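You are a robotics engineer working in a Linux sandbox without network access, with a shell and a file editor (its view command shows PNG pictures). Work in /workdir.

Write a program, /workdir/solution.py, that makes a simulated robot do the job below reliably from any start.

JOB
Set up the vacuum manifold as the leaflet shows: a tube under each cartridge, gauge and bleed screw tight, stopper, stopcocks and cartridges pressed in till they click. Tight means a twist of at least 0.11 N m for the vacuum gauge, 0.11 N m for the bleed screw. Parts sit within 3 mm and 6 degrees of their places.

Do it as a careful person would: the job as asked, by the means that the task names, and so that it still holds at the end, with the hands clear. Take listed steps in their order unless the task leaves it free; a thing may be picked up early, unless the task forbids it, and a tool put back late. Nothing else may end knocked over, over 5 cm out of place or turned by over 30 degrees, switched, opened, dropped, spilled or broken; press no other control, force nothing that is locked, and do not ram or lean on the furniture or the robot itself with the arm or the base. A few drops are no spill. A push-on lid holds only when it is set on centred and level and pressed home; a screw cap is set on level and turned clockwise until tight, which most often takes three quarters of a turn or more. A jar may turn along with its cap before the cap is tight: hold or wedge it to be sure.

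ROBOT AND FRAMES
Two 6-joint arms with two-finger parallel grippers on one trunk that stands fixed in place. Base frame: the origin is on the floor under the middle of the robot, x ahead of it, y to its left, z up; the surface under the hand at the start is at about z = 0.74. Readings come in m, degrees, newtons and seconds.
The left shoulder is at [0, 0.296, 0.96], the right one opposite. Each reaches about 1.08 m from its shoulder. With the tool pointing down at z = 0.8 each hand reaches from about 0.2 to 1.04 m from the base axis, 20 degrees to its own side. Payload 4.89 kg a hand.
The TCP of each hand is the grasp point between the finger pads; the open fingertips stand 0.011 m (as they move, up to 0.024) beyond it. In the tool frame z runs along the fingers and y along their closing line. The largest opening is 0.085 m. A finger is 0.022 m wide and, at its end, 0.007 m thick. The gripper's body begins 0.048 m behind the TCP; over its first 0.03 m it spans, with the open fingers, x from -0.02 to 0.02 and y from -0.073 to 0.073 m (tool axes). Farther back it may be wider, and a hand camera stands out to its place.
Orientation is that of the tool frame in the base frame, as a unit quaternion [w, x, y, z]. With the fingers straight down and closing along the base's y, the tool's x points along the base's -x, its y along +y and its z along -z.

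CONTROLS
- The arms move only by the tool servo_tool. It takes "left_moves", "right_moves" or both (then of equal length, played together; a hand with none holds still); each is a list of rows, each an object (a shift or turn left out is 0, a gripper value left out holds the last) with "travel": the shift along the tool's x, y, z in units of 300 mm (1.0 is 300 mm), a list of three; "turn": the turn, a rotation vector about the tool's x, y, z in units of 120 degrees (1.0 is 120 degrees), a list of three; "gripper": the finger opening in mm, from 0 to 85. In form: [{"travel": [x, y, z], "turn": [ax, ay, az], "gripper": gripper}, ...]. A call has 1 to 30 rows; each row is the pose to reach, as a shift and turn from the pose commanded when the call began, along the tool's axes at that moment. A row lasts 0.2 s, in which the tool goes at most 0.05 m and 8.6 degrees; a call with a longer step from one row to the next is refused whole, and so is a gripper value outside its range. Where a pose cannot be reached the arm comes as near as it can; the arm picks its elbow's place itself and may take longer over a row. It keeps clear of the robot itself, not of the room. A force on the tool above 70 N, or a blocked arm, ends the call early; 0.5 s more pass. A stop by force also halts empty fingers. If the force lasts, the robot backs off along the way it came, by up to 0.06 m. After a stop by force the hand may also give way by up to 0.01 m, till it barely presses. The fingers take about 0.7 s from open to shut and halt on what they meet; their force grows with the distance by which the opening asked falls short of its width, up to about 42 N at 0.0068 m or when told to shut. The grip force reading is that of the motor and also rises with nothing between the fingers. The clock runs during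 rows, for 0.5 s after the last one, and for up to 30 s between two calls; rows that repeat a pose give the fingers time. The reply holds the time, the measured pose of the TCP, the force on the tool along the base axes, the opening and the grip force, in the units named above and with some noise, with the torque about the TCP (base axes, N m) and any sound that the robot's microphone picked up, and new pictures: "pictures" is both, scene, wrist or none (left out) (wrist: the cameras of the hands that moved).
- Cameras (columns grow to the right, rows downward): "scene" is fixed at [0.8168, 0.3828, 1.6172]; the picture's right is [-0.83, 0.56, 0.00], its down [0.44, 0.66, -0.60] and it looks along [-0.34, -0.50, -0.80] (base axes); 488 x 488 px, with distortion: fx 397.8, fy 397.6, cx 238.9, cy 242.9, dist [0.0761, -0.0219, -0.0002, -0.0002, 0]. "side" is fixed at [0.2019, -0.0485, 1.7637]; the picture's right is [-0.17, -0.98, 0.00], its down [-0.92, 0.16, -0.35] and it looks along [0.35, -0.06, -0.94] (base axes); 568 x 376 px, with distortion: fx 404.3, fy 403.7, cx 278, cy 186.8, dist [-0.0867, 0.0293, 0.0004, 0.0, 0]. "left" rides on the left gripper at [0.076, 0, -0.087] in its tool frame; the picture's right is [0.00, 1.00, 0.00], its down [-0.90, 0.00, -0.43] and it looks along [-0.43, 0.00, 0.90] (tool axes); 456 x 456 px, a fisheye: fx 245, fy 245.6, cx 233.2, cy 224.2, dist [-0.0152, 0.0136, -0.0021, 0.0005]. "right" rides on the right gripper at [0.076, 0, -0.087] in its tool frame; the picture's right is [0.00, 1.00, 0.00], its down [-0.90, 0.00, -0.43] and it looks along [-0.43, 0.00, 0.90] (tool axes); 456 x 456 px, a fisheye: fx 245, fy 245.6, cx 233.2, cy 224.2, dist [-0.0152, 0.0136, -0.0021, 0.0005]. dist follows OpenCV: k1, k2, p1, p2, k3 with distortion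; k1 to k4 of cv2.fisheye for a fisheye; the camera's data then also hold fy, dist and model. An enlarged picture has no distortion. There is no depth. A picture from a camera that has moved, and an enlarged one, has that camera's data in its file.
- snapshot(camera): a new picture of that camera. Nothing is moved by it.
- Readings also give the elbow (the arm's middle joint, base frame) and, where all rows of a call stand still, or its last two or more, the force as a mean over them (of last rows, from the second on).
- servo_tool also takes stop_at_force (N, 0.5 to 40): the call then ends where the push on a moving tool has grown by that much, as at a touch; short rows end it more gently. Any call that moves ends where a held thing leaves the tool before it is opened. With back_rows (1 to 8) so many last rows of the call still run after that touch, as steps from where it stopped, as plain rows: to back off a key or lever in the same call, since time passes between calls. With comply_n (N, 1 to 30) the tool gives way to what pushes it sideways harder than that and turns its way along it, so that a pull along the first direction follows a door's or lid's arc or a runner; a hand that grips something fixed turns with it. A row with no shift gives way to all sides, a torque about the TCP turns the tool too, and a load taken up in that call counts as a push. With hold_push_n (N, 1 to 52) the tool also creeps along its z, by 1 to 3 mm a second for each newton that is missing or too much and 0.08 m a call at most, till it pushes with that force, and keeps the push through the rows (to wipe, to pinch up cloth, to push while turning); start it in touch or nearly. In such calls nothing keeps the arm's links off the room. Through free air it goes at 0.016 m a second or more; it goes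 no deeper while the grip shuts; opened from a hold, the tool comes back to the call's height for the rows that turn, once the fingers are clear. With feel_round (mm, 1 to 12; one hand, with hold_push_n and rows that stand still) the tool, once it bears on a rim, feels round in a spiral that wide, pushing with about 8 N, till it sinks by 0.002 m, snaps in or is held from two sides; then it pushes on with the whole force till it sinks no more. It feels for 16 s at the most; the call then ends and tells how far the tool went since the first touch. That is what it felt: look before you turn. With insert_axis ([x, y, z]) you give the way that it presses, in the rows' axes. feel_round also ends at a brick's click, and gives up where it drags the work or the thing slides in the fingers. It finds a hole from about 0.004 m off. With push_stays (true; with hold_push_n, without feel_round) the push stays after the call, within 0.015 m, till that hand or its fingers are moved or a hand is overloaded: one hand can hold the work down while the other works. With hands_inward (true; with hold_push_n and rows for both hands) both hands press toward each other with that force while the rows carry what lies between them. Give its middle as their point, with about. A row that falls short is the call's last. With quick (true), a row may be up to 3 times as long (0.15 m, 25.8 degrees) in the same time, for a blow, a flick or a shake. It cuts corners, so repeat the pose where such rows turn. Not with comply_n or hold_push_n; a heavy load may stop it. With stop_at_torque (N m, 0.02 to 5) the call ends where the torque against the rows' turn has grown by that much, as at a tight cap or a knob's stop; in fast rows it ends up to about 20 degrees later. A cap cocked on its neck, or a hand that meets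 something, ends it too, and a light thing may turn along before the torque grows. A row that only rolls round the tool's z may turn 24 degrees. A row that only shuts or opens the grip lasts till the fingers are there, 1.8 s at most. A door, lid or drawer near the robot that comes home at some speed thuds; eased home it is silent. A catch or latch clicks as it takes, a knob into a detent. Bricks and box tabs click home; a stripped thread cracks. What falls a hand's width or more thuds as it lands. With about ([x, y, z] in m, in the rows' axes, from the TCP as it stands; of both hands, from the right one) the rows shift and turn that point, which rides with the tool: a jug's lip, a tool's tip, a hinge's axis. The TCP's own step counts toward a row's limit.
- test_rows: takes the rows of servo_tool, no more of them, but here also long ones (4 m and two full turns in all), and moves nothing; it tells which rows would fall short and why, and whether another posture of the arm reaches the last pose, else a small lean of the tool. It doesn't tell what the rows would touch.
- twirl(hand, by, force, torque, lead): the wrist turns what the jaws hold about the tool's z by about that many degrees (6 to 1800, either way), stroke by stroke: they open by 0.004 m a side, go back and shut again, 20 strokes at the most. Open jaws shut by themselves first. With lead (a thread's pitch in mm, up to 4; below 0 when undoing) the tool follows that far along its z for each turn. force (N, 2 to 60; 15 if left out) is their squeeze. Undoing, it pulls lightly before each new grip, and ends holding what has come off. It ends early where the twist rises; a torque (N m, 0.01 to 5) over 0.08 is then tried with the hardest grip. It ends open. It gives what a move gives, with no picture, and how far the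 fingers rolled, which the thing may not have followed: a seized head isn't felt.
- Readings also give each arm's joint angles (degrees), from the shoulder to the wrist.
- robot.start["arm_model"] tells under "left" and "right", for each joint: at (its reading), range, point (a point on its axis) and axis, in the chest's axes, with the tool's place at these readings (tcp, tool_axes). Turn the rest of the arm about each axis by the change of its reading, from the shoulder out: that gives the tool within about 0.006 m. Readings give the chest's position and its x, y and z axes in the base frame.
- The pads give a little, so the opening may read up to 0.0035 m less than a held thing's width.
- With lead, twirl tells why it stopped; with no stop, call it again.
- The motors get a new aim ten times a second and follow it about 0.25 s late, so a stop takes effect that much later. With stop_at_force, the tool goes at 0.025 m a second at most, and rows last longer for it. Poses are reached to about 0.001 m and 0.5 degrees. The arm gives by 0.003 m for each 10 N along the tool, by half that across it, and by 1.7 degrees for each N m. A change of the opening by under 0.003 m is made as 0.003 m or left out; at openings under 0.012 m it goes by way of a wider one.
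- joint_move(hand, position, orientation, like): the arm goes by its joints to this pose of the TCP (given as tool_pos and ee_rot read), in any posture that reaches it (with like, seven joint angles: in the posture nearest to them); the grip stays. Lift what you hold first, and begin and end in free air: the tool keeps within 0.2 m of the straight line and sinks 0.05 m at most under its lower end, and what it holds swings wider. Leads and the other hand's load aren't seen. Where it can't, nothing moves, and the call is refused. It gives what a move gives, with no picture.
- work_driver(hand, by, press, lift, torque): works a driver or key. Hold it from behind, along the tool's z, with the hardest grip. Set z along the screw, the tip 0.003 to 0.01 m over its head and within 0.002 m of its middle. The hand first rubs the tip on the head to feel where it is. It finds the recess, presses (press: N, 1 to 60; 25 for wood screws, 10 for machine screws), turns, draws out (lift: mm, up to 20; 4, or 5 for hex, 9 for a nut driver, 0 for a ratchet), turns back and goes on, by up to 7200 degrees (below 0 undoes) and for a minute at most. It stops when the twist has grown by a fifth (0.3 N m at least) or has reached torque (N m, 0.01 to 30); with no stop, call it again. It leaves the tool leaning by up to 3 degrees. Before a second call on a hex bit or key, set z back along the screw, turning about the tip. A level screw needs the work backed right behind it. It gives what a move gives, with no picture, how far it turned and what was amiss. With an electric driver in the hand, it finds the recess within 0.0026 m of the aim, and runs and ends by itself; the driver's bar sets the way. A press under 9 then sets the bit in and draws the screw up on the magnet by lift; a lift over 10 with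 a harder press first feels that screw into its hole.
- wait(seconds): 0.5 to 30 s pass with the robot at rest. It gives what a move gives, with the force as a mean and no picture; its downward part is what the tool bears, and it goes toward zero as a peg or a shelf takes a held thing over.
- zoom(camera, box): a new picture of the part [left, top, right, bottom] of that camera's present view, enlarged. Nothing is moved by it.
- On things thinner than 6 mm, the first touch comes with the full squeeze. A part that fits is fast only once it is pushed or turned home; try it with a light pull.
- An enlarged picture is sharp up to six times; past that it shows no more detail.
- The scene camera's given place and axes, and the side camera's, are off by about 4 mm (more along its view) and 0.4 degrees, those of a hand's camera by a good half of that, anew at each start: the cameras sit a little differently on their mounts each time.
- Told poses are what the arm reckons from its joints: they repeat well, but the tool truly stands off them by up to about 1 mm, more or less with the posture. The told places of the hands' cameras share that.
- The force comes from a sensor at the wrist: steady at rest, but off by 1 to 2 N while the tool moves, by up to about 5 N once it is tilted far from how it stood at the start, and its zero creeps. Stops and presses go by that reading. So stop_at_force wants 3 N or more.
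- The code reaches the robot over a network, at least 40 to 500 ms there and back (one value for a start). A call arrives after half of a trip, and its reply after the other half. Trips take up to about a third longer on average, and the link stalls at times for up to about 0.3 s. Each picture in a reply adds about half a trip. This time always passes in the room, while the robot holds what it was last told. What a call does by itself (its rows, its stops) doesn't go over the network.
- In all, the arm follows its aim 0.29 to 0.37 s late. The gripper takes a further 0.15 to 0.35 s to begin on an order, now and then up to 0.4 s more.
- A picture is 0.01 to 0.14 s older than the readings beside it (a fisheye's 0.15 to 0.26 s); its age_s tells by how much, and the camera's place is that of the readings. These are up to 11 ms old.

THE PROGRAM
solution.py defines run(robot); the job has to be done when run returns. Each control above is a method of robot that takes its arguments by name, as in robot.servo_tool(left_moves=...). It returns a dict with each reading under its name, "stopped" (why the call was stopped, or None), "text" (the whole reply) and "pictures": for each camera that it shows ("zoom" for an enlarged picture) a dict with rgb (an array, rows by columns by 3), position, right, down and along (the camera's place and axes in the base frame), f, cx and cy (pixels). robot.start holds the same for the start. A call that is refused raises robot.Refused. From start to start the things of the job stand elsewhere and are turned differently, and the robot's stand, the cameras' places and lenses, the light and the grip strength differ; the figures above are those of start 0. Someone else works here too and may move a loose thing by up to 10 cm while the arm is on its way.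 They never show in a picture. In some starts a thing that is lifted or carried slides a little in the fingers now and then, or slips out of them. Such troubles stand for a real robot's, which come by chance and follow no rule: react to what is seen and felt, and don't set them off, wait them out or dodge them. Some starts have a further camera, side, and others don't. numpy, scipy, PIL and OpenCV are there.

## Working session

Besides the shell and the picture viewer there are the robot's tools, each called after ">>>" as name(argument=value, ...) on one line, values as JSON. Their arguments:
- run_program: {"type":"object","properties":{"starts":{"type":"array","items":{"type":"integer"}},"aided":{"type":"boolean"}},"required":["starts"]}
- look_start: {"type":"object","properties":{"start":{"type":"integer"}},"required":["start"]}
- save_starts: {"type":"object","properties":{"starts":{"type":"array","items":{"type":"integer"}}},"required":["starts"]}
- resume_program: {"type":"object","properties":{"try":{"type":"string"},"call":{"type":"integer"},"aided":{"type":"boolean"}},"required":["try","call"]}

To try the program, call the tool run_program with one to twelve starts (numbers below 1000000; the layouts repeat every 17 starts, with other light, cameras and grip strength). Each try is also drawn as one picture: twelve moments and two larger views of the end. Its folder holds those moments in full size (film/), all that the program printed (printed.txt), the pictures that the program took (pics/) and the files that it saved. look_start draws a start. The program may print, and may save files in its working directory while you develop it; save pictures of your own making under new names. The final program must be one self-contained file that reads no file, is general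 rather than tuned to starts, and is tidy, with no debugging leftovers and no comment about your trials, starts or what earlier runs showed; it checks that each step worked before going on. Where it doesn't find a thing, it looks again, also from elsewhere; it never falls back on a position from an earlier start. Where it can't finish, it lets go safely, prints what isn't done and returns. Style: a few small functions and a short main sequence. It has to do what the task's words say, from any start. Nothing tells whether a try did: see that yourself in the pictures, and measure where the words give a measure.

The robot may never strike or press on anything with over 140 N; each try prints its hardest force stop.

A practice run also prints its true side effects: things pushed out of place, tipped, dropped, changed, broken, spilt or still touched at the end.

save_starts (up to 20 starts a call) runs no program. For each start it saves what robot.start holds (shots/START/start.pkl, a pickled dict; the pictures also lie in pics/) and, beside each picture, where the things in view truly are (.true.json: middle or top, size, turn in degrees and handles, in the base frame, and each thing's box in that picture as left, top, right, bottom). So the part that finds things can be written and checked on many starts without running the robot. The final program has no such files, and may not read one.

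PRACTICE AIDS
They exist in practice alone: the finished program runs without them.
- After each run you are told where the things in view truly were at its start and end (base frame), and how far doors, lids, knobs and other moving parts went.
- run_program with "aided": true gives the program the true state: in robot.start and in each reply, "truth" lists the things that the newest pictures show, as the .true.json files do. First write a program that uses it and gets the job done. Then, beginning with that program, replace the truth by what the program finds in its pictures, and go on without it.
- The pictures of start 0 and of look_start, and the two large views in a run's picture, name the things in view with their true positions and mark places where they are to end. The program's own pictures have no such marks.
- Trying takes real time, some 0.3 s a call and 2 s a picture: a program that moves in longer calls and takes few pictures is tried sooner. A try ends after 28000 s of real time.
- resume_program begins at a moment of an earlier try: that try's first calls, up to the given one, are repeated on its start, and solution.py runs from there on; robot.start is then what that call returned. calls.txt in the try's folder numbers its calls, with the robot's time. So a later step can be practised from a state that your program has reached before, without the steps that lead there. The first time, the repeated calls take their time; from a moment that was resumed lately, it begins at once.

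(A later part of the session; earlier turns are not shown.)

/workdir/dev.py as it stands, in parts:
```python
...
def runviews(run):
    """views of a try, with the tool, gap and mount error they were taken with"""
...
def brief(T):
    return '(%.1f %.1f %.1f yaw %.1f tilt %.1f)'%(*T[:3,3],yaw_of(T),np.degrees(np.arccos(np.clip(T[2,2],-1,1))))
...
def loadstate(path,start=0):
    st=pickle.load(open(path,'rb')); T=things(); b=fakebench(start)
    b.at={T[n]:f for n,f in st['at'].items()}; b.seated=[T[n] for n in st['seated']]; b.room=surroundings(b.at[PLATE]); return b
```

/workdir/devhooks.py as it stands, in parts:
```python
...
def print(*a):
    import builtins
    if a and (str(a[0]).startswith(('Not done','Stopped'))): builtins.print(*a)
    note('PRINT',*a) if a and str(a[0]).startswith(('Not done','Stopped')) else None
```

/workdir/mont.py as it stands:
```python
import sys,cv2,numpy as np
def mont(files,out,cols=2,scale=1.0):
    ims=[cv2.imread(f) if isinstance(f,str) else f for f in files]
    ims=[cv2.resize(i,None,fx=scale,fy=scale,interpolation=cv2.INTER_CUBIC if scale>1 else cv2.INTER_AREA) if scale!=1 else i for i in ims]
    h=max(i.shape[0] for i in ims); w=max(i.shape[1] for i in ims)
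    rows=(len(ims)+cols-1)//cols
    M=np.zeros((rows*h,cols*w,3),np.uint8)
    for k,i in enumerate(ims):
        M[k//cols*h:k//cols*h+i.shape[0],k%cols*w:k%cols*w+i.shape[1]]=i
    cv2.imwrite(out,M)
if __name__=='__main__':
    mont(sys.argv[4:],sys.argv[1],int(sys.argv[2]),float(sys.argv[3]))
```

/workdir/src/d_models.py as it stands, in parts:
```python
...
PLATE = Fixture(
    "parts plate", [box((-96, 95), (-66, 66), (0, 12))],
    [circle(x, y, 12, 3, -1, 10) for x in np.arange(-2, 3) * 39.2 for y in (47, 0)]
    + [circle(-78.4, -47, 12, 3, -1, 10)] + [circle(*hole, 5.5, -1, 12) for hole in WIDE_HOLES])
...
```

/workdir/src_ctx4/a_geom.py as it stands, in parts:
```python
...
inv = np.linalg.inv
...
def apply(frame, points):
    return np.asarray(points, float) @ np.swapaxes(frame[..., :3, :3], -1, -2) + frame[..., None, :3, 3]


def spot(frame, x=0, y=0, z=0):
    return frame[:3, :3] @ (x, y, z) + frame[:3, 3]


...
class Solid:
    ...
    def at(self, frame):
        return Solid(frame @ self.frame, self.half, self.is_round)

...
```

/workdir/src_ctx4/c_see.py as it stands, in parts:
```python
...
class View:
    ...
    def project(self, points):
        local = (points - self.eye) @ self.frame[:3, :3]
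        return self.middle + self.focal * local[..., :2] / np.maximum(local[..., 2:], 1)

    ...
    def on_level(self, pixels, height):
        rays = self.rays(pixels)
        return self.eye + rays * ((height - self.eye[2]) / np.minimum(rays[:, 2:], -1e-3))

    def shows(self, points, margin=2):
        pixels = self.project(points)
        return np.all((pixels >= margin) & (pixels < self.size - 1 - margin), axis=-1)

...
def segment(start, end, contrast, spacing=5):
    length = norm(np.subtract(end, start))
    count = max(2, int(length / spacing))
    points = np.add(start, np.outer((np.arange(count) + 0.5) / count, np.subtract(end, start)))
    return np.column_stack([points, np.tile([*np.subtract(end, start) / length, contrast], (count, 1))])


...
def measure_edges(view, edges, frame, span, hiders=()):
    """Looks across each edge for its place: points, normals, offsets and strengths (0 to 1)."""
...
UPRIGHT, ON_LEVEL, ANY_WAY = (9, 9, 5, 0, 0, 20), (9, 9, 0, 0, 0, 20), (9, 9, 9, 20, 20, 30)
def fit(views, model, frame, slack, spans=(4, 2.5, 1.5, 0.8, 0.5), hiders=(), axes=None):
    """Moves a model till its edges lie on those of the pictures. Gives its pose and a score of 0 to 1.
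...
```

View /workdir/v/a.png

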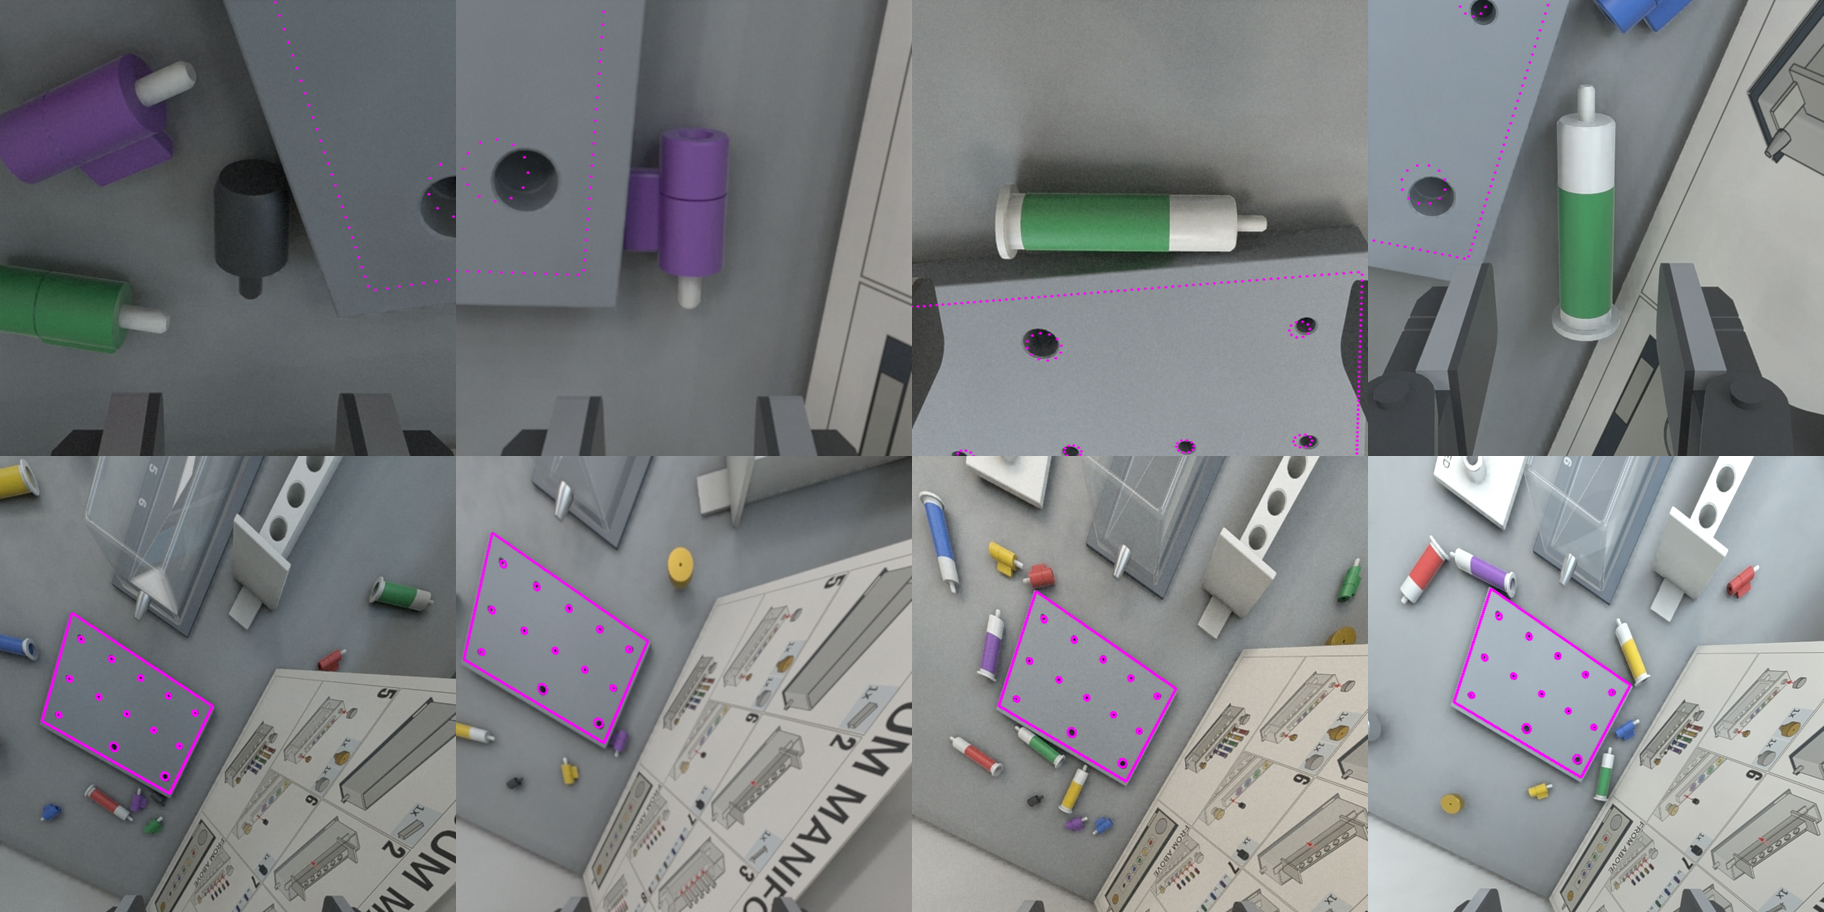

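```bash
cd /workdir; cat > t_plate.py <<'E'
from dev import *
class M:
    def __init__(s,e): s.e=e
    def edges(s,v,f): return s.e
res={k:[] for k in 'xXyY'}
for S in (0,2,3,5,6,7,8):
    run=f'023_start{S}'
    b=loadstate(f'runs/{run}/state_rack.pkl',S); P=b.at[PLATE]; k=0
    for v in runviews('runs/'+run)[2:]:
        if v.shows(apply(P,PLATE.marks[:,:3])).mean()<.95: continue
        f,sc=fit([v],PLATE,P,UPRIGHT,(5,4,2.5,1.5,1,.7))
        if sc<.6: continue
        o=[]
        for key,a,c in (('x',(-96,-60,12),(-96,60,12)),('X',(95,-60,12),(95,60,12)),('y',(-90,-70,12),(90,-70,12)),('Y',(-90,66,12),(90,66,12))):
            p,n,off,st=measure_edges(v,segment(a,c,0,3),f,5)
            if len(p)<10: o.append('  -  '); continue
            q=apply(inv(f),v.on_level(v.project(p+n*off[:,None]),spot(f,z=12)[2]))
            val=np.median(q[:,int(key in 'yY')]); o.append('%.1f'%val); res[key].append(val)
        k+=1
        if k<4: print(S,v.n,'%.2f'%sc,brief(f),spot(inv(f),*v.eye).round(),o)
print({k:np.percentile(v,(25,50,75)) for k,v in res.items()})
E
python3 t_plate.py
```

```text
0 8 0.96 (638.4 -307.0 748.9 yaw -0.2 tilt 0.0) [193. -23. 388.] ['-95.6', '96.0', '-70.4', '64.6']
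0 18 0.95 (639.2 -307.7 747.1 yaw -0.0 tilt 0.0) [ 96. -87. 390.] ['-95.7', '96.0', '-70.6', '64.8']
0 20 0.94 (639.8 -303.7 748.5 yaw -0.3 tilt 0.0) [ 95. 109. 390.] ['-95.5', '96.0', '-70.2', '64.9']
2 8 0.91 (686.6 -353.8 747.1 yaw -0.2 tilt 0.0) [140.  24. 394.] ['-96.1', '96.6', '-70.8', '65.0']
2 20 0.89 (685.2 -353.6 746.8 yaw -0.2 tilt 0.0) [ 97. 106. 395.] ['-96.1', '96.6', '-70.7', '65.2']
2 22 0.89 (681.1 -353.9 747.8 yaw -0.1 tilt 0.0) [-149.  107.  394.] ['-96.5', '95.7', '-70.5', '64.9']
3 8 0.89 (736.3 -304.0 747.4 yaw 0.1 tilt 0.0) [ 97. -26. 395.] ['-96.2', '96.7', '-71.0', '65.0']
3 16 0.89 (736.8 -306.6 747.6 yaw -0.1 tilt 0.0) [ 96. -84. 395.] ['-96.5', '96.4', '-71.1', '64.9']
3 18 0.90 (737.4 -304.0 748.7 yaw 0.1 tilt 0.0) [ 95. 112. 394.] ['-96.0', '96.3', '-70.3', '65.2']
5 8 0.89 (635.6 -304.7 748.6 yaw -0.0 tilt 0.0) [194. -24. 393.] ['-96.2', '96.9', '-70.8', '64.8']
5 20 0.85 (634.6 -308.2 746.8 yaw -0.0 tilt 0.0) [ 95. -87. 394.] ['-96.4', '96.8', '-71.2', '64.6']
5 22 0.86 (635.1 -305.7 748.5 yaw 0.1 tilt 0.0) [ 95. 111. 393.] ['-96.3', '96.7', '-70.7', '65.1']
6 8 0.94 (686.8 -303.4 748.5 yaw -0.1 tilt 0.0) [142. -29. 388.] ['-95.9', '96.3', '-70.4', '64.8']
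6 20 0.94 (685.4 -306.5 748.1 yaw -0.3 tilt 0.0) [101. -87. 389.] ['-96.3', '96.2', '-70.7', '64.7']
6 22 0.94 (684.4 -303.1 748.6 yaw -0.1 tilt 0.0) [101. 109. 388.] ['-96.1', '96.3', '-70.4', '65.0']
7 8 0.89 (736.8 -303.1 746.2 yaw -0.2 tilt 0.0) [ 94. -26. 390.] ['-96.4', '96.7', '-71.0', '64.9']
7 24 0.89 (736.6 -304.3 746.8 yaw -0.2 tilt 0.0) [ 99. -88. 389.] ['-96.4', '96.5', '-71.1', '64.8']
7 26 0.90 (735.6 -301.7 747.6 yaw -0.2 tilt 0.0) [ 99. 110. 389.] ['-96.2', '96.4', '-70.3', '65.5']
8 8 0.88 (736.5 -302.2 745.5 yaw -0.2 tilt 0.0) [ 93. -24. 394.] ['-96.3', '96.7', '-71.0', '65.0']
8 17 0.88 (736.9 -307.4 746.1 yaw -0.4 tilt 0.0) [102. -86. 393.] ['-96.0', '96.6', '-71.2', '64.5']
8 19 0.89 (736.1 -304.4 748.6 yaw -0.2 tilt 0.0) [101. 110. 391.] ['-96.1', '96.4', '-70.6', '65.3']
{'x': array([-96.51, -96.29, -96.08]), 'X': array([95.87, 96.2 , 96.54]), 'y': array([-70.99, -70.68, -70.42]), 'Y': array([64.71, 64.84, 65.03])}
```

```bash
cd /workdir; for s in 2 5 6 7 8; do echo == $s; ./cx 023_start$s "slipped from" 4 0 | cut -c1-165; done
```

```text
== 2
77 207.6s r n2 -> (762.1 -157.5 817.4 176.7 179.9) gap 6.0 F[0.1 0. 0.5] 
78 209.3s r n3 -> (761.9 -158.0 832.1 176.7 179.8) gap 6.0 F[ 0.2 0.1 -2.4] 
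79 211.3s r n5 -> (762.8 -158.3 876.3 176.7 179.8) gap 6.0 F[ 0. -0.2 -2.2] 
80 213.6s r n7 -> (664.9 -192.1 941.7 179.7 179.9) gap 0.0 F[0.4 0. 0.2] STOP 7 (right hand): the held thing left the tool; STOP 7 (right hand): the held thing left 
## TROUBLE the rack slipped from the fingers
--
311 874.9s r n7 saf=6 -> (509.9 -75.1 777.6 5.6 179.7) gap 26.5 F[-0.2 0.3 0.7] 
312 876.9s r n2 -> (510.1 -75.1 778.3 5.6 179.7) gap 16.0 F[0.1 0.3 2.4] 
313 878.4s r n3 -> (510.5 -74.2 791.4 5.6 179.7) gap 16.0 F[-0.5 0.3 -0.8] 
314 880.1s r n5 -> (510.0 -74.8 836.9 5.6 179.7) gap 0.0 F[ 0. 0.4 -0.4] STOP 5 (right hand): the held thing left the tool; STOP 5 (right hand): the held thing left 
## TROUBLE the bleed screw slipped from the fingers
--
548 1387.7s r n6 saf=6 -> (424.5 -371.8 764.2 -119.0 180.0) gap 14.0 F[0.3 0.5 1.2] STOP 6 force |
549 1389.7s r n2 -> (424.5 -371.8 764.2 -119.0 180.0) gap 4.3 F[0.3 0.6 0.8] 
550 1391.2s r n3 -> (424.6 -371.9 778.1 -119.0 180.0) gap 4.3 F[-0.3 0.2 -0.3] 
551 1392.8s r n6 -> (424.7 -371.9 820.4 -119.0 179.9) gap 0.0 F[ 0.1 0.6 -0.4] STOP 4 (right hand): the held thing left the tool; STOP 4 (right hand): the held thing
## TROUBLE the blue stopcock slipped from the fingers
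--
== 5
448 1301.9s r n3 -> (681.4 -408.7 780.7 122.5 165.1) gap 4.2 F[ 0.5 0.1 -0.3] 
449 1304.1s r n6 -> (674.6 -399.3 824.9 122.5 165.1) gap 4.2 F[ 0.3 0. -0.4] 
## held yellow stopcock 0.55 d[-0.0 -0.0 -0.6 | 0.0 0.0 0.0] gap 4.20
451 1310.5s r n15 -> (558.5 -191.0 916.4 -155.5 154.1) gap 0.0 F[-0.8 -1.2 0.1] 
## TROUBLE the yellow stopcock slipped from the fingers
--
== 6
93 213.8s r n3 -> (663.5 61.9 926.2 -179.9 179.7) gap 5.9 F[-0.5 -0.2 -1.3] 
## held rack 0.83 d[-0.1 -0.3 -0.5 | -0.6 0.2 0.1] gap 5.90
96 215.3s r n3 -> (663.5 62.1 919.7 -180.0 179.4) gap 5.9 F[-0.2 -0.3 -1. ] 
97 216.9s r n18 saf=6 -> (662.7 62.8 895.7 -180.0 179.5) gap 0.0 F[-0.6 0.1 0.3] STOP 6 (right hand): the held thing left the tool; heard: thud | STOP 6 (right hand)
## TROUBLE the rack slipped from the fingers
--
313 675.9s r n6 saf=6 -> (471.3 -307.1 781.8 -113.4 179.7) gap 38.1 F[-0.3 0. 1. ] 
314 677.6s r n2 -> (471.3 -307.1 781.9 -112.8 179.7) gap 26.0 F[-0.5 -0.3 1. ] 
315 678.9s r n3 -> (471.3 -307.0 795.9 -112.8 179.7) gap 26.0 F[-0.5 -0.5 0. ] 
316 680.1s r n5 -> (471.2 -307.1 840.9 -112.8 179.9) gap 0.0 F[-0.4 -0.6 0.6] STOP 5 (right hand): the held thing left the tool; STOP 5 (right hand): the held thing 
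## TROUBLE the bleed screw slipped from the fingers
--
359 771.9s r n7 saf=6 -> (436.4 -295.5 768.6 -81.2 167.8) gap 37.2 F[-0.7 -0.3 0.8] 
360 773.4s r n2 -> (436.3 -295.5 768.7 -81.2 168.3) gap 27.3 F[-1.4 -0.1 1.1] 
361 774.7s r n3 -> (436.7 -295.7 782.5 -81.3 168.3) gap 27.3 F[-0.5 -0.3 -0.7] 
362 776.0s r n6 -> (445.4 -294.1 826.3 -81.3 168.4) gap 0.0 F[-0.7 0. 0.4] STOP 5 (right hand): the held thing left the tool; STOP 5 (right hand): the held thing lef
## TROUBLE the bleed screw slipped from the fingers
--
451 949.0s r n2 -> (494.2 -67.5 838.3 89.8 144.8) gap 14.1 F[-0.6 -1. 3. ] 
452 951.1s r n7 -> (494.4 -99.6 883.6 89.8 144.8) gap 14.1 F[-1. -0.8 2.7] 
453 954.9s r n15 -> (398.8 -339.1 1099.9 180.0 180.0) gap 14.1 F[ 0.1 -0.2 0.8] 
454 956.7s l n11 -> (540.1 -14.6 944.1 82.4 152.6) gap 0.0 F[-0.7 0.7 -1.4] STOP 5 (left hand): the held thing left the tool; heard: thud | STOP 5 (left hand): the h
## TROUBLE the red stopcock slipped from the fingers
--
566 1162.4s r n3 -> (530.1 -290.2 779.3 -144.4 178.6) gap 4.4 F[-0.7 -0.3 0.3] 
567 1164.1s r n5 -> (530.9 -289.1 824.3 -144.4 178.6) gap 4.4 F[-0.6 -0.1 0.7] 
## held green stopcock 0.76 d[0.0 0.1 -0.3 | -0.0 0.0 0.2] gap 4.40
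569 1167.3s r n20 -> (516.6 -142.6 815.6 139.8 152.3) gap 0.0 F[-1. -0.8 2.8] STOP 12 (right hand): the held thing left the tool; STOP 12 (right hand): the held thin
## TROUBLE the green stopcock slipped from the fingers
--
614 1248.2s r n7 saf=6 -> (687.5 -424.5 766.1 135.2 165.0) gap 14.1 F[0. 0.3 1.2] 
615 1250.5s r n2 -> (688.4 -424.8 766.4 135.2 165.0) gap 4.4 F[-0.1 0.1 0.2] 
616 1251.8s r n3 -> (688.4 -424.8 779.7 135.2 165.0) gap 4.4 F[ 0.1 0.1 -0.5] 
617 1253.1s r n5 -> (679.9 -417.3 822.8 135.2 165.0) gap 0.0 F[ 0. -0.6 -1.1] STOP 5 (right hand): the held thing left the tool; STOP 5 (right hand): the held thing 
## TROUBLE the blue stopcock slipped from the fingers
--
== 7
558 1468.8s r n8 saf=8 -> (931.4 -28.6 776.4 110.1 168.0) gap 14.0 F[ 0.9 0.4 -0.3] 
559 1471.0s r n7 saf=6 -> (932.6 -27.6 768.3 110.1 168.0) gap 14.0 F[ 1.3 0.9 -0.5] 
560 1472.9s r n2 -> (932.7 -27.7 768.6 110.1 168.0) gap 4.0 F[ 1.1 0.3 -0.1] 
561 1474.2s r n3 -> (932.6 -28.1 782.1 110.1 168.0) gap 0.0 F[ 1.4 0.4 -1.1] STOP 3 (right hand): the held thing left the tool; STOP 3 (right hand): the held thing l
## TROUBLE the green stopcock slipped from the fingers
--
== 8
505 1277.8s r n7 saf=6 -> (590.8 -410.0 766.0 123.7 165.2) gap 13.9 F[-1.3 0. -0.9] 
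506 1279.3s r n2 -> (590.8 -410.0 766.0 123.7 165.2) gap 4.3 F[-1.4 0. -1.3] 
507 1280.7s r n3 -> (590.7 -410.0 779.8 123.7 165.2) gap 4.8 F[-1. 0.2 -1.7] 
508 1281.6s r n5 -> (587.8 -404.9 802.5 123.7 165.1) gap 0.0 F[-0.7 0. -2. ] STOP 2 (right hand): the held thing left the tool; STOP 2 (right hand): the held thing l
## TROUBLE the green stopcock slipped from the fingers
--
664 1598.6s r n5 -> (848.5 -348.8 816.9 -177.9 175.9) gap 73.2 F[-0.8 -0.7 -1.6] 
665 1605.2s r n24 -> (842.4 -59.3 801.0 -43.1 179.8) gap 45.1 F[ 0. 0. -0.6] STOP 24 (right hand): the held thing left the tool; heard: thud | STOP 24 (right hand): 
## TROUBLE the right arm was stopped on its way
666 1606.5s r n3 -> (841.8 -60.0 801.1 -43.1 179.7) gap 0.0 F[-0.5 0. -0.6] 
## TROUBLE the yellow cartridge slipped from the fingers
--
676 1629.3s r n6 saf=6 -> (889.9 -7.2 765.1 45.8 168.9) gap 26.0 F[-0.6 -0.6 -1.1] 
677 1630.9s r n2 -> (890.5 -6.2 765.6 45.8 168.9) gap 15.6 F[-0.6 -0.5 1.2] 
678 1632.2s r n3 -> (890.3 -6.3 778.5 45.8 168.9) gap 15.6 F[-0.4 -0.7 -2.6] 
679 1633.9s r n6 -> (884.0 -12.8 823.0 45.8 168.9) gap 0.0 F[-1. -0.3 -2. ] STOP 6 (right hand): the held thing left the tool; STOP 6 (right hand): the held thing le
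## TROUBLE the yellow cartridge slipped from the fingers
--
```

```bash
cd /workdir; ./cx 023_start0 "no free way" 9 0 1 | cut -c1-150;  ./cx 023_start2 "no free way" 7 0 1 | cut -c1-150; ./cx 023_start3 "no free way" 3 0 1 | cut -c1-150; ./cx 023_start5 "no free way" 10 8 1 | cut -c1-150
```

```text
## pressed green cartridge 26 -12.41 False
688 1552.6s l n2 -> (617.2 -1.8 916.4 -91.8 179.5) gap 31.1 F[0.8 0.1 0.9] 
689 1554.6s l n7 -> (616.6 -1.4 959.8 -91.8 179.8) gap 31.1 F[ 0.8 -0.2 1.5] 
690 1556.2s l n4 -> (615.9 -0.7 985.7 -91.8 179.8) gap 0.0 F[ 0.6 -0.8 0.7] 
691 1559.7s l n14 saf=5 -> (616.9 -0.8 969.1 -91.8 179.8) gap 0.0 F[ 0.5 -0.1 1.4] 
## pressed top green cartridge -4.67 False
692 1561.5s l n6 -> (616.1 -0.4 1003.8 -91.8 179.8) gap 0.0 F[ 0.6 -0.2 0.5] 
## TROUBLE the green cartridge did not click
## plan green cartridge left seat w 15.50 room 10.58 (616.2 -0.9 928.5 -91.6 180.0)
## TROUBLE the left arm has no free way
--
451 1169.9s l n8 hold_push_n=18 insert_axis=[4.00119235532178e-06, -0.0028288429952125736, 0.9999959988076448] -> (665.7 -161.1 887.9 -89.8 179.8) gap
## pressed stopper 18 -1.45 True
452 1172.5s l n2 -> (665.7 -161.2 887.9 -89.8 179.7) gap 25.6 F[-0.2 0.5 0.7] 
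453 1174.9s l n7 -> (665.3 -161.0 934.9 -89.8 179.7) gap 25.6 F[-0.5 0.3 0.1] 
## ===== red stopcock call 453 t 1174.90
## plan red stopcock right pass w 4.30 room 5.10 (894.8 -147.1 765.2 -119.5 180.0)
454 1180.4s l n21 -> (399.0 339.4 1097.9 180.0 179.5) gap 25.6 F[0. 0.3 0.5] 
## TROUBLE the right arm has no free way
--
521 1341.4s r n4 -> (832.6 -269.3 806.4 149.8 154.8) gap 46.3 F[-1. -1.2 0.8] 
## TROUBLE the fingers did not close on the blue stopcock
## plan blue stopcock right shift w 35 room 0.36 (847.3 -277.6 766.7 149.9 140.0)
## TROUBLE the right arm has no free way
--
## plan rack right seat w 6 room 51.22 (742.1 -72.4 817.2 131.8 180.0)
31 128.3s r n9 -> (742.2 -72.6 862.1 131.9 180.0) gap 36.5 F[-0.6 -0.3 -0.4] 
## measure rack 0.77 (818.4 -5.6 739.4 41.8 0.0) was (817.3 -5.1 740.0 41.8 0.0)
## plan rack right seat w 6 room 52.08 (743.1 -73.0 816.6 131.8 180.0)
34 131.4s r n3 -> (743.1 -73.1 861.3 131.9 180.0) gap 26.2 F[-0.1 0. -0.2] 
35 134.1s r n8 saf=8 -> (743.0 -73.1 824.7 131.9 180.0) gap 26.2 F[-0.2 -0.3 -0.5] 
36 136.6s r n7 saf=6 -> (742.9 -73.0 816.6 131.9 180.0) gap 26.2 F[ 0.2 0. -0.2] 
37 138.6s r n2 -> (743.0 -73.0 816.6 131.9 180.0) gap 6.1 F[ 0.3 0.2 -0.5] 
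38 140.2s r n3 -> (743.0 -72.5 830.4 131.8 179.7) gap 6.1 F[-0.4 -0.1 -2.8] 
39 142.3s r n5 -> (743.0 -73.0 875.7 131.8 179.9) gap 6.1 F[-0.2 -0.3 -2.3] 
## TROUBLE the right arm has no free way
## TROUBLE the right arm has no free way
## TROUBLE the right arm has no free way
40 175.0s r n8 -> (695.7 -125.9 857.7 177.0 179.7) gap 6.1 F[ 0.1 -0.1 -2.2] 
41 180.6s r n24 saf=4 -> (695.2 -125.0 817.0 176.9 179.7) gap 6.1 F[-0.3 0.4 -1.8] STOP 23 force |
42 182.5s r n2 -> (695.2 -125.1 816.8 176.9 179.7) gap 25.8 F[ 0. 0.4 -0.2] 
43 185.0s r n7 -> (695.2 -125.2 871.5 176.9 179.7) gap 25.8 F[-0.5 -0.3 -0.1] 
## plan rack right seat w 6 room 31.36 (695.7 -125.0 817.2 176.7 180.0)
44 186.8s r n3 -> (695.1 -125.0 862.3 176.9 179.7) gap 36.1 F[-0.1 -0.4 -0.4] 
--
```

```bash
cd /workdir; N=1 ./lg 023_start8 "===== blue stopcock" 14 140; ./lg 023_start8 "^847 " 40 150 | tail -22; grep -h "^## seated" runs/023_start*/log.txt | grep stopcock | awk '{print $3,$5,$(NF)}' | tr '\n' ';'
```

```text
## ===== blue stopcock call 545 t 1351.50
## plan blue stopcock right pass w 20 room 5.20 (611.9 -297.0 765.1 146.4 180.0)
## measure blue stopcock 0.64 0.63 0.64 0.64 (629.0 -303.8 745.3 -124.0 90.0) was (627.9 -303.6 746.5 -123.6 90.0)
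## plan blue stopcock right pass w 20 room 3.97 (613.0 -297.1 763.8 146.0 180.0)
## held blue stopcock 0.60 d[-0.0 -0.1 -1.2 | 0.0 0.0 0.0] gap 19.90
## held blue stopcock 0.64 d[-0.0 -0.0 -0.2 | -0.1 0.1 0.2] gap 19.90
## offered blue stopcock 0.76 d[-0.1 1.1 -2.2 | 0.7 -1.2 1.5]
## carrier lid 0.86 (714.4 -41.0 830.7 -90.1 0.0) d[-0.2 -0.5 0.3 | -0.0 0.0 -0.1]
## held blue stopcock 0.72 d[0.0 0.3 0.1 | 0.1 0.1 0.6] gap 12.70
## touch blue stopcock 0.90
## pressed blue stopcock 18 -0.50 True
## seated blue stopcock 0.70 d[-0.2 -0.2 0.3 | 0.2 -0.0 0.5]
## ===== purple stopcock call 580 t 1413.10
## plan purple stopcock right pass w 4.30 room 5.01 (644.4 -449.1 767.0 102.9 165.0)
865 2032.1s l n22 -> (647.1 -47.5 967.4 135.4 156.8) gap 17.5 F[-0.1 -1.4 -0.5] 
866 2037.1s l n21 -> (715.0 -53.5 949.0 -90.4 179.7) gap 17.5 F[-0.8 -0.9 -0.4] 
## carrier lid 0.83 (714.4 -39.6 830.3 -90.1 0.0) d[0.0 -1.2 -0.1 | 0.0 0.0 -0.0]
## held blue cartridge 0.70 d[0.0 0.1 -0.3 | 0.4 0.1 0.0] gap 17.50
870 2039.0s l n3 -> (714.3 -53.0 942.1 -89.8 179.6) gap 17.5 F[-0.5 -0.7 0.2] 
871 2041.2s l n15 saf=5 -> (713.9 -53.8 936.0 -89.8 179.6) gap 17.5 F[-0.6 -0.9 1.9] STOP 8 force |
## touch blue cartridge 7.07
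872 2058.6s l n8 hold_push_n=10 insert_axis=[-0.0070700290983512284, -0.001424408805327129, 0.9999739925358578] feel_round=4 -> (713.1 -57.1 931.2 -90
## felt blue cartridge 2.27 d[3.5 1.2 -2.3 | 0.6 0.1 0.5]
873 2060.9s l n8 hold_push_n=18 insert_axis=[-0.0028047685065708, 0.005669553457647395, 0.9999799945184977] -> (713.8 -56.4 925.6 -90.5 179.3) gap 15.
## pressed blue cartridge 18 -3.33 True
874 2062.8s l n2 -> (713.9 -56.4 925.6 -90.5 179.4) gap 31.2 F[-0.4 -0.7 -0.1] 
875 2065.0s l n7 -> (712.0 -55.7 970.2 -90.5 179.9) gap 31.2 F[-0.8 -0.5 -0.4] 
## ===== purple cartridge call 875 t 2065.00
## plan purple cartridge left pass w 15.50 room 29.23 (564.4 -108.0 767.1 -96.4 177.1)
876 2068.3s l n10 -> (564.0 -105.0 812.4 -96.3 177.5) gap 35.2 F[-0.3 -0.3 0.5] heard: pop
878 2070.2s l n5 -> (515.1 -98.5 827.4 -96.3 177.5) gap 35.2 F[ 0.1 -1.1 -0.2] 
## measure purple cartridge 0.50 0.62 0.49 0.63 (566.0 -93.3 746.6 -96.6 86.9) was (565.9 -95.0 747.8 -96.9 87.1)
## plan purple cartridge left pass w 15.50 room 30.06 (564.4 -106.2 766.1 -97.0 176.9)
880 2073.0s l n5 -> (565.2 -103.6 810.6 -96.8 176.9) gap 25.2 F[-0.7 -0.9 -0.1] 
881 2075.4s l n8 saf=8 -> (564.2 -105.5 774.5 -96.8 176.9) gap 25.2 F[-0.5 -1.1 -0.1] 
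882 2077.5s l n7 saf=6 -> (564.6 -105.6 766.2 -96.8 176.9) gap 25.2 F[-0.4 -0.7 -0.1] 
red 0.67 3.1];yellow 0.74 -0.1];blue 0.74 0.0];purple 0.76 0.6];yellow 0.73 0.8];green 0.74 -0.8];blue 0.76 -0.1];purple 0.70 0.1];red 0.75 -1.2];yellow 0.73 1.8];green 0.75 -0.1];purple 0.74 0.9];red 0.74 -0.3];yellow 0.68 0.1];green 0.74 1.1];blue 0.74 -1.1];purple 0.73 1.3];red 0.74 0.6];yellow 0.71 1.2];green 0.71 -0.0];blue 0.72 2.2];purple 0.72 0.3];red 0.75 -0.9];yellow 0.73 0.1];green 0.75 -0.2];blue 0.76 0.3];purple 0.76 0.5];red 0.74 0.6];yellow 0.72 -0.0];green 0.75 -0.2];blue 0.70 0.5];purple 0.74 0.6];
```

```bash
cd /workdir; N=1 ./lg 023_start7 "===== blue stopcock" 14 140; ./lg 023_start7 "^950 " 50 150; for k in stopper stopcock cartridge tube gauge rack lid; do echo -n "$k touch: "; grep -h "^## touch .*$k" runs/023_start*/log.txt | awk '{printf "%.1f ", $NF}'; echo; done; grep -h "^## felt" runs/023_start*/log.txt | cut -c9-60 | tr '\n' ';'
```

```text
## ===== blue stopcock call 598 t 1545.80
## plan blue stopcock right shift w 35 room 9.74 (823.6 -449.1 766.5 154.0 140.0)
## measure blue stopcock 0.59 0.58 0.59 0.58 (822.2 -466.2 745.9 152.9 90.0) was (822.4 -468.0 746.4 154.0 90.0)
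## plan blue stopcock right shift w 35 room 8.51 (823.9 -447.3 766.1 152.9 140.0)
## plan blue stopcock right pass w 4.30 room 5.16 (611.8 -202.7 765.2 107.9 180.0)
## measure blue stopcock 0.69 0.68 0.69 0.68 (612.0 -197.7 745.6 -161.0 90.0) was (610.7 -199.3 746.5 -162.1 90.0)
## plan blue stopcock right pass w 4.30 room 3.67 (613.1 -201.0 764.3 109.0 180.0)
## held blue stopcock 0.69 d[0.0 -0.2 -0.4 | 0.0 0.0 -0.1] gap 4.40
## held blue stopcock 0.69 d[0.0 -0.1 -0.0 | 0.0 0.0 -0.0] gap 4.40
## offered blue stopcock 0.75 d[-0.7 1.0 -1.1 | 0.8 -0.5 2.7]
## carrier lid 0.85 (712.4 -20.8 830.3 -88.2 0.0) d[-0.1 0.4 -0.0 | 0.0 0.0 -0.0]
## held blue stopcock 0.74 d[0.0 -0.1 0.0 | 0.1 0.0 -0.3] gap 20.00
## touch blue stopcock 7.71
## felt blue stopcock 1.31 d[-0.4 1.8 -1.3 | 1.3 -0.2 -0.3]
950 2327.9s l n6 saf=6 -> (539.7 -30.1 850.9 0.5 134.5) gap 31.2 F[2. 1.5 0.8] 
951 2329.5s l n2 -> (539.7 -30.2 850.9 0.5 134.3) gap 17.6 F[2.2 1.2 0.5] 
952 2331.2s r n2 -> (539.9 -69.5 837.0 91.3 135.0) gap 26.0 F[ 1.5 0.3 -1. ] 
953 2333.4s r n7 -> (540.0 -108.6 876.4 91.3 135.0) gap 26.0 F[ 0.9 0.9 -0.3] 
954 2337.5s r n16 -> (399.8 -340.2 1100.0 179.9 179.8) gap 26.0 F[ 1.8 0.2 -0.2] 
955 2343.9s l n22 -> (639.8 -37.7 965.7 132.9 155.7) gap 17.6 F[ 1.3 0.9 -0.1] 
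956 2349.2s l n22 -> (712.6 -33.3 949.2 -88.5 179.7) gap 17.6 F[ 0.4 0.2 -1.1] 
## carrier lid 0.85 (713.4 -21.4 830.1 -88.2 0.0) d[0.9 1.2 -0.2 | 0.0 0.0 0.0]
## held blue cartridge 0.76 d[0.0 -0.0 0.3 | -0.1 0.1 0.0] gap 17.60
960 2351.6s l n3 -> (713.5 -34.6 942.2 -88.6 179.7) gap 17.6 F[ 1. 0.2 -0.5] 
961 2353.7s l n14 saf=5 -> (713.9 -35.4 937.0 -88.6 179.7) gap 17.6 F[0.9 0.1 0.3] STOP 7 force |
## touch blue cartridge 7.76
962 2363.6s l n8 hold_push_n=10 insert_axis=[-0.004188697109459425, -0.0042905681407338315, 0.9999820227591869] feel_round=4 -> (708.5 -34.2 934.4 -88
## felt blue cartridge 5.16 d[-0.7 5.1 -5.2 | 1.5 1.2 -0.1]
963 2365.3s l n4 -> (708.8 -34.4 949.3 -88.2 178.0) gap 17.6 F[ 0.8 0.3 -1.5] 
## TROUBLE the blue cartridge caught on its way in
964 2366.8s l n3 -> (713.9 -34.8 949.0 -88.3 179.7) gap 17.6 F[ 0.6 0.2 -1.5] 
## carrier lid 0.84 (712.0 -20.3 829.9 -88.2 0.0) d[-1.1 -1.4 -0.3 | 0.0 0.0 -0.0]
## held blue cartridge 0.73 d[0.0 -0.3 -0.7 | 1.1 -0.0 -0.0] gap 17.60
968 2369.2s l n3 -> (712.8 -34.7 943.6 -88.2 179.1) gap 17.6 F[ 0.6 -0.2 3.2] 
969 2370.8s l n15 saf=5 -> (713.0 -34.4 942.5 -88.2 179.1) gap 17.6 F[1.1 0. 0.4] STOP 4 force |
## touch blue cartridge 14.18
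970 2372.2s l n3 -> (711.9 -34.2 948.6 -88.2 179.1) gap 17.6 F[ 1. -0.4 -1.5] 
## TROUBLE the blue cartridge caught on its way in
971 2373.7s l n3 -> (712.2 -33.2 948.5 -88.2 178.7) gap 17.6 F[ 1. 0. -1.3] 
## carrier lid 0.86 (712.3 -20.3 830.2 -88.2 0.0) d[-0.0 0.3 0.3 | 0.0 0.0 -0.0]
## held blue cartridge 0.77 d[0.0 -0.4 -0.2 | 0.3 0.0 -0.0] gap 17.60
975 2376.1s l n3 -> (712.1 -33.1 943.3 -88.4 178.7) gap 17.6 F[1.2 0. 3.4] 
976 2377.6s l n15 saf=5 -> (712.2 -33.4 943.2 -88.4 178.7) gap 17.6 F[0.9 0.4 0.3] STOP 4 force |
## touch blue cartridge 14.75
977 2379.1s l n3 -> (712.2 -33.9 948.2 -88.4 178.7) gap 17.6 F[ 0.9 -0.3 -1.5] 
## TROUBLE the blue cartridge caught on its way in
978 2380.6s l n3 -> (712.2 -33.9 948.1 -88.4 178.6) gap 17.6 F[ 1.1 -0.2 -1.4] 
## carrier lid 0.84 (712.0 -20.6 830.2 -88.2 0.0) d[0.3 -0.3 0.0 | 0.0 0.0 0.0]
## held blue cartridge 0.77 d[0.0 0.2 -0.1 | -0.1 0.0 0.0] gap 17.60
982 2383.0s l n3 -> (712.1 -33.8 943.2 -88.4 178.6) gap 17.6 F[ 0.7 -0.1 2.8] 
983 2384.5s l n15 saf=5 -> (712.2 -34.2 943.1 -88.4 178.7) gap 17.6 F[ 0.8 0.2 -0.2] STOP 4 force |
## touch blue cartridge 14.72
984 2386.0s l n3 -> (712.2 -34.1 948.1 -88.4 178.7) gap 17.6 F[ 1.1 -0.1 -1.5] 
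## TROUBLE the blue cartridge caught on its way in
## PRINT Stopped: the blue cartridge could not be put in
985 2390.9s l n16 -> (605.8 -21.6 830.9 -178.2 178.8) gap 15.2 F[ 1. -0.1 -0.9] heard: thud
986 2396.5s l n24 saf=4 -> (605.8 -21.3 788.0 -178.6 178.8) gap 15.2 F[ 0.7 -0.1 -1. ] 
987 2398.1s l n2 -> (605.8 -21.3 787.9 -178.6 178.8) gap 31.2 F[ 0.8 -0.1 -0.9] 
988 2400.4s l n7 -> (605.9 -23.1 842.7 -178.6 178.8) gap 31.6 F[ 0.9 -0.1 -1.4] 
989 2404.7s l n17 -> (401.0 339.3 1101.3 -179.8 179.6) gap 31.2 F[ 1.1 0. -1.2] 
## PRINT Not done: bleed screw, blue cartridge, purple cartridge

stopper touch: 1.0 0.1 -0.0 1.2 1.3 6.4 5.5 
stopcock touch: 8.0 1.9 6.6 -0.1 9.4 7.4 1.1 0.4 0.5 1.7 1.6 9.6 1.6 -0.3 7.9 1.4 1.9 1.6 2.6 1.4 2.0 10.8 7.2 7.5 0.8 7.7 1.2 7.3 1.9 0.8 0.9 1.7 
cartridge touch: 7.5 7.7 -4.5 7.3 8.1 7.5 7.6 -5.7 5.6 7.0 7.2 6.1 7.9 10.1 7.7 -4.7 7.8 10.3 7.0 8.9 7.1 7.5 10.2 9.8 10.0 8.6 6.7 9.8 7.8 7.6 8.5 7.4 8.0 7.8 14.2 14.8 14.7 6.9 7.3 6.7 7.1 7.8 
tube touch: -0.3 -0.9 -1.4 -1.0 -1.7 -0.7 -1.1 -1.5 -0.6 -0.9 -1.8 -1.1 -2.0 -1.4 -0.9 -1.3 -1.2 -1.1 -0.0 -1.5 -1.1 -0.7 -1.4 0.7 -0.3 -1.1 -1.3 -2.1 -1.9 -2.2 -1.5 -1.2 -1.1 -1.8 -1.1 
gauge touch: 2.9 3.6 1.7 4.9 -0.4 3.2 3.5 4.3 3.8 
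rack touch: -1.0 -1.4 80.9 -1.1 -0.2 9.8 12.3 12.1 -1.7 67.4 0.7 1.8 
lid touch: 1.4 1.9 2.4 2.2 -0.4 0.6 -1.1 
red stopcock 0.46 d[0.1 0.6 -0.5 | -0.2 -0.0 0.2];blue stopcock 1.19 d[0.2 2.5 -1.2 | 1.4 -0.4 -0.3];red cartridge 2.92 d[1.7 1.9 -2.9 | 0.3 -0.2 0.2];yellow cartridge 3.79 d[2.0 4.1 -3.8 | 0.9 0.8 0.3];blue cartridge 3.66 d[1.7 2.8 -3.7 | 0.3 0.1 0.3];purple cartridge 5.29 d[-1.1 -3.0 -5.3 | -1.1 0.4 0.;purple cartridge 5.70 d[1.8 2.1 -5.7 | 1.3 -0.6 -0.4;purple cartridge 4.61 d[-3.8 1.9 -4.6 | 0.1 1.1 0.2];yellow stopcock 2.78 d[0.4 2.2 -2.8 | 1.0 -0.4 -0.2];green stopcock 0.64 d[0.2 0.1 -0.6 | 0.5 0.1 -0.1];yellow cartridge 3.11 d[0.7 -0.1 -3.1 | -0.4 0.8 0.8;green cartridge 2.68 d[2.0 1.8 -2.7 | -0.3 0.4 1.2];blue cartridge 2.36 d[0.7 -1.0 -2.4 | -1.2 0.6 0.5];purple cartridge 2.26 d[-0.6 -2.4 -2.3 | -0.1 0.4 0.;purple stopcock 2.20 d[-0.3 0.3 -2.2 | -0.1 0.4 -0.1;red cartridge 5.63 d[-0.4 1.9 -5.6 | 1.1 0.7 0.3];red cartridge 2.64 d[-1.0 -2.2 -2.6 | -0.0 0.8 0.4];yellow cartridge 4.65 d[2.2 2.1 -4.6 | 0.6 -0.9 -0.2;purple cartridge 5.72 d[-0.5 2.8 -5.7 | 1.6 1.0 0.0];purple cartridge 4.39 d[-0.4 1.3 -4.4 | 0.0 0.2 0.1];green stopcock 1.87 d[-0.5 2.5 -1.9 | 1.1 -0.3 -0.6];red cartridge 2.74 d[-2.3 -3.3 -2.7 | -0.9 0.4 0.2];yellow cartridge 3.15 d[-3.7 -0.6 -3.1 | -0.7 0.2 0.;green cartridge 4.49 d[3.0 2.1 -4.5 | 1.0 -0.8 -0.3];blue cartridge 3.84 d[-1.8 -1.7 -3.8 | 0.2 0.3 0.1];purple cartridge 5.78 d[4.9 2.6 -5.8 | 0.5 -0.8 -0.0;purple cartridge 7.67 d[3.1 3.0 -7.5 | 1.1 -0.5 -0.0;purple cartridge 3.82 d[0.3 -2.1 -3.8 | -0.2 -0.0 -0;purple stopcock 1.87 d[1.5 0.7 -1.9 | 0.1 0.1 0.1];red cartridge 3.06 d[0.8 2.7 -3.1 | 0.2 0.6 0.8];yellow cartridge 2.47 d[-0.3 -4.2 -2.5 | -1.1 -0.4 0;green cartridge 2.25 d[4.5 -0.6 -2.3 | -0.1 -0.1 0.5;blue cartridge 2.60 d[-1.5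 -4.2 -2.6 | -1.0 -0.1 -0.;purple cartridge 2.43 d[4.6 -2.1 -2.5 | 0.3 -0.5 -0.;stopper -0.19 d[-0.2 0.1 0.2 | 0.4 -0.1 0.1];red stopcock -0.47 d[-0.5 1.0 0.5 | 0.1 -0.1 -0.1];yellow stopcock 1.18 d[-0.9 1.8 -1.2 | 1.3 -0.1 -0.5;blue stopcock 1.31 d[-0.4 1.8 -1.3 | 1.3 -0.2 -0.3];red cartridge 3.51 d[7.1 -0.2 -3.5 | 0.5 -0.5 -0.1];yellow cartridge 2.41 d[1.7 2.9 -2.4 | 0.9 -0.0 0.2];green cartridge 4.09 d[5.2 -0.9 -4.1 | 0.5 -0.4 -0.2;blue cartridge 5.16 d[-0.7 5.1 -5.2 | 1.5 1.2 -0.1];stopper -0.00 d[-0.4 2.0 0.0 | 1.0 -0.2 -0.2];red stopcock 1.67 d[1.8 1.3 -1.7 | 1.2 -0.6 -0.1];red cartridge 1.88 d[-1.6 -1.8 -1.9 | -0.6 1.1 0.6];yellow cartridge 2.01 d[-3.4 0.1 -2.0 | 0.2 0.6 -0.0;green cartridge 1.57 d[-4.6 2.7 -1.5 | 0.7 0.3 0.4];blue cartridge 2.27 d[3.5 1.2 -2.3 | 0.6 0.1 0.5];purple cartridge 2.82 d[0.2 0.9 -2.8 | 0.6 0.5 1.0];
```

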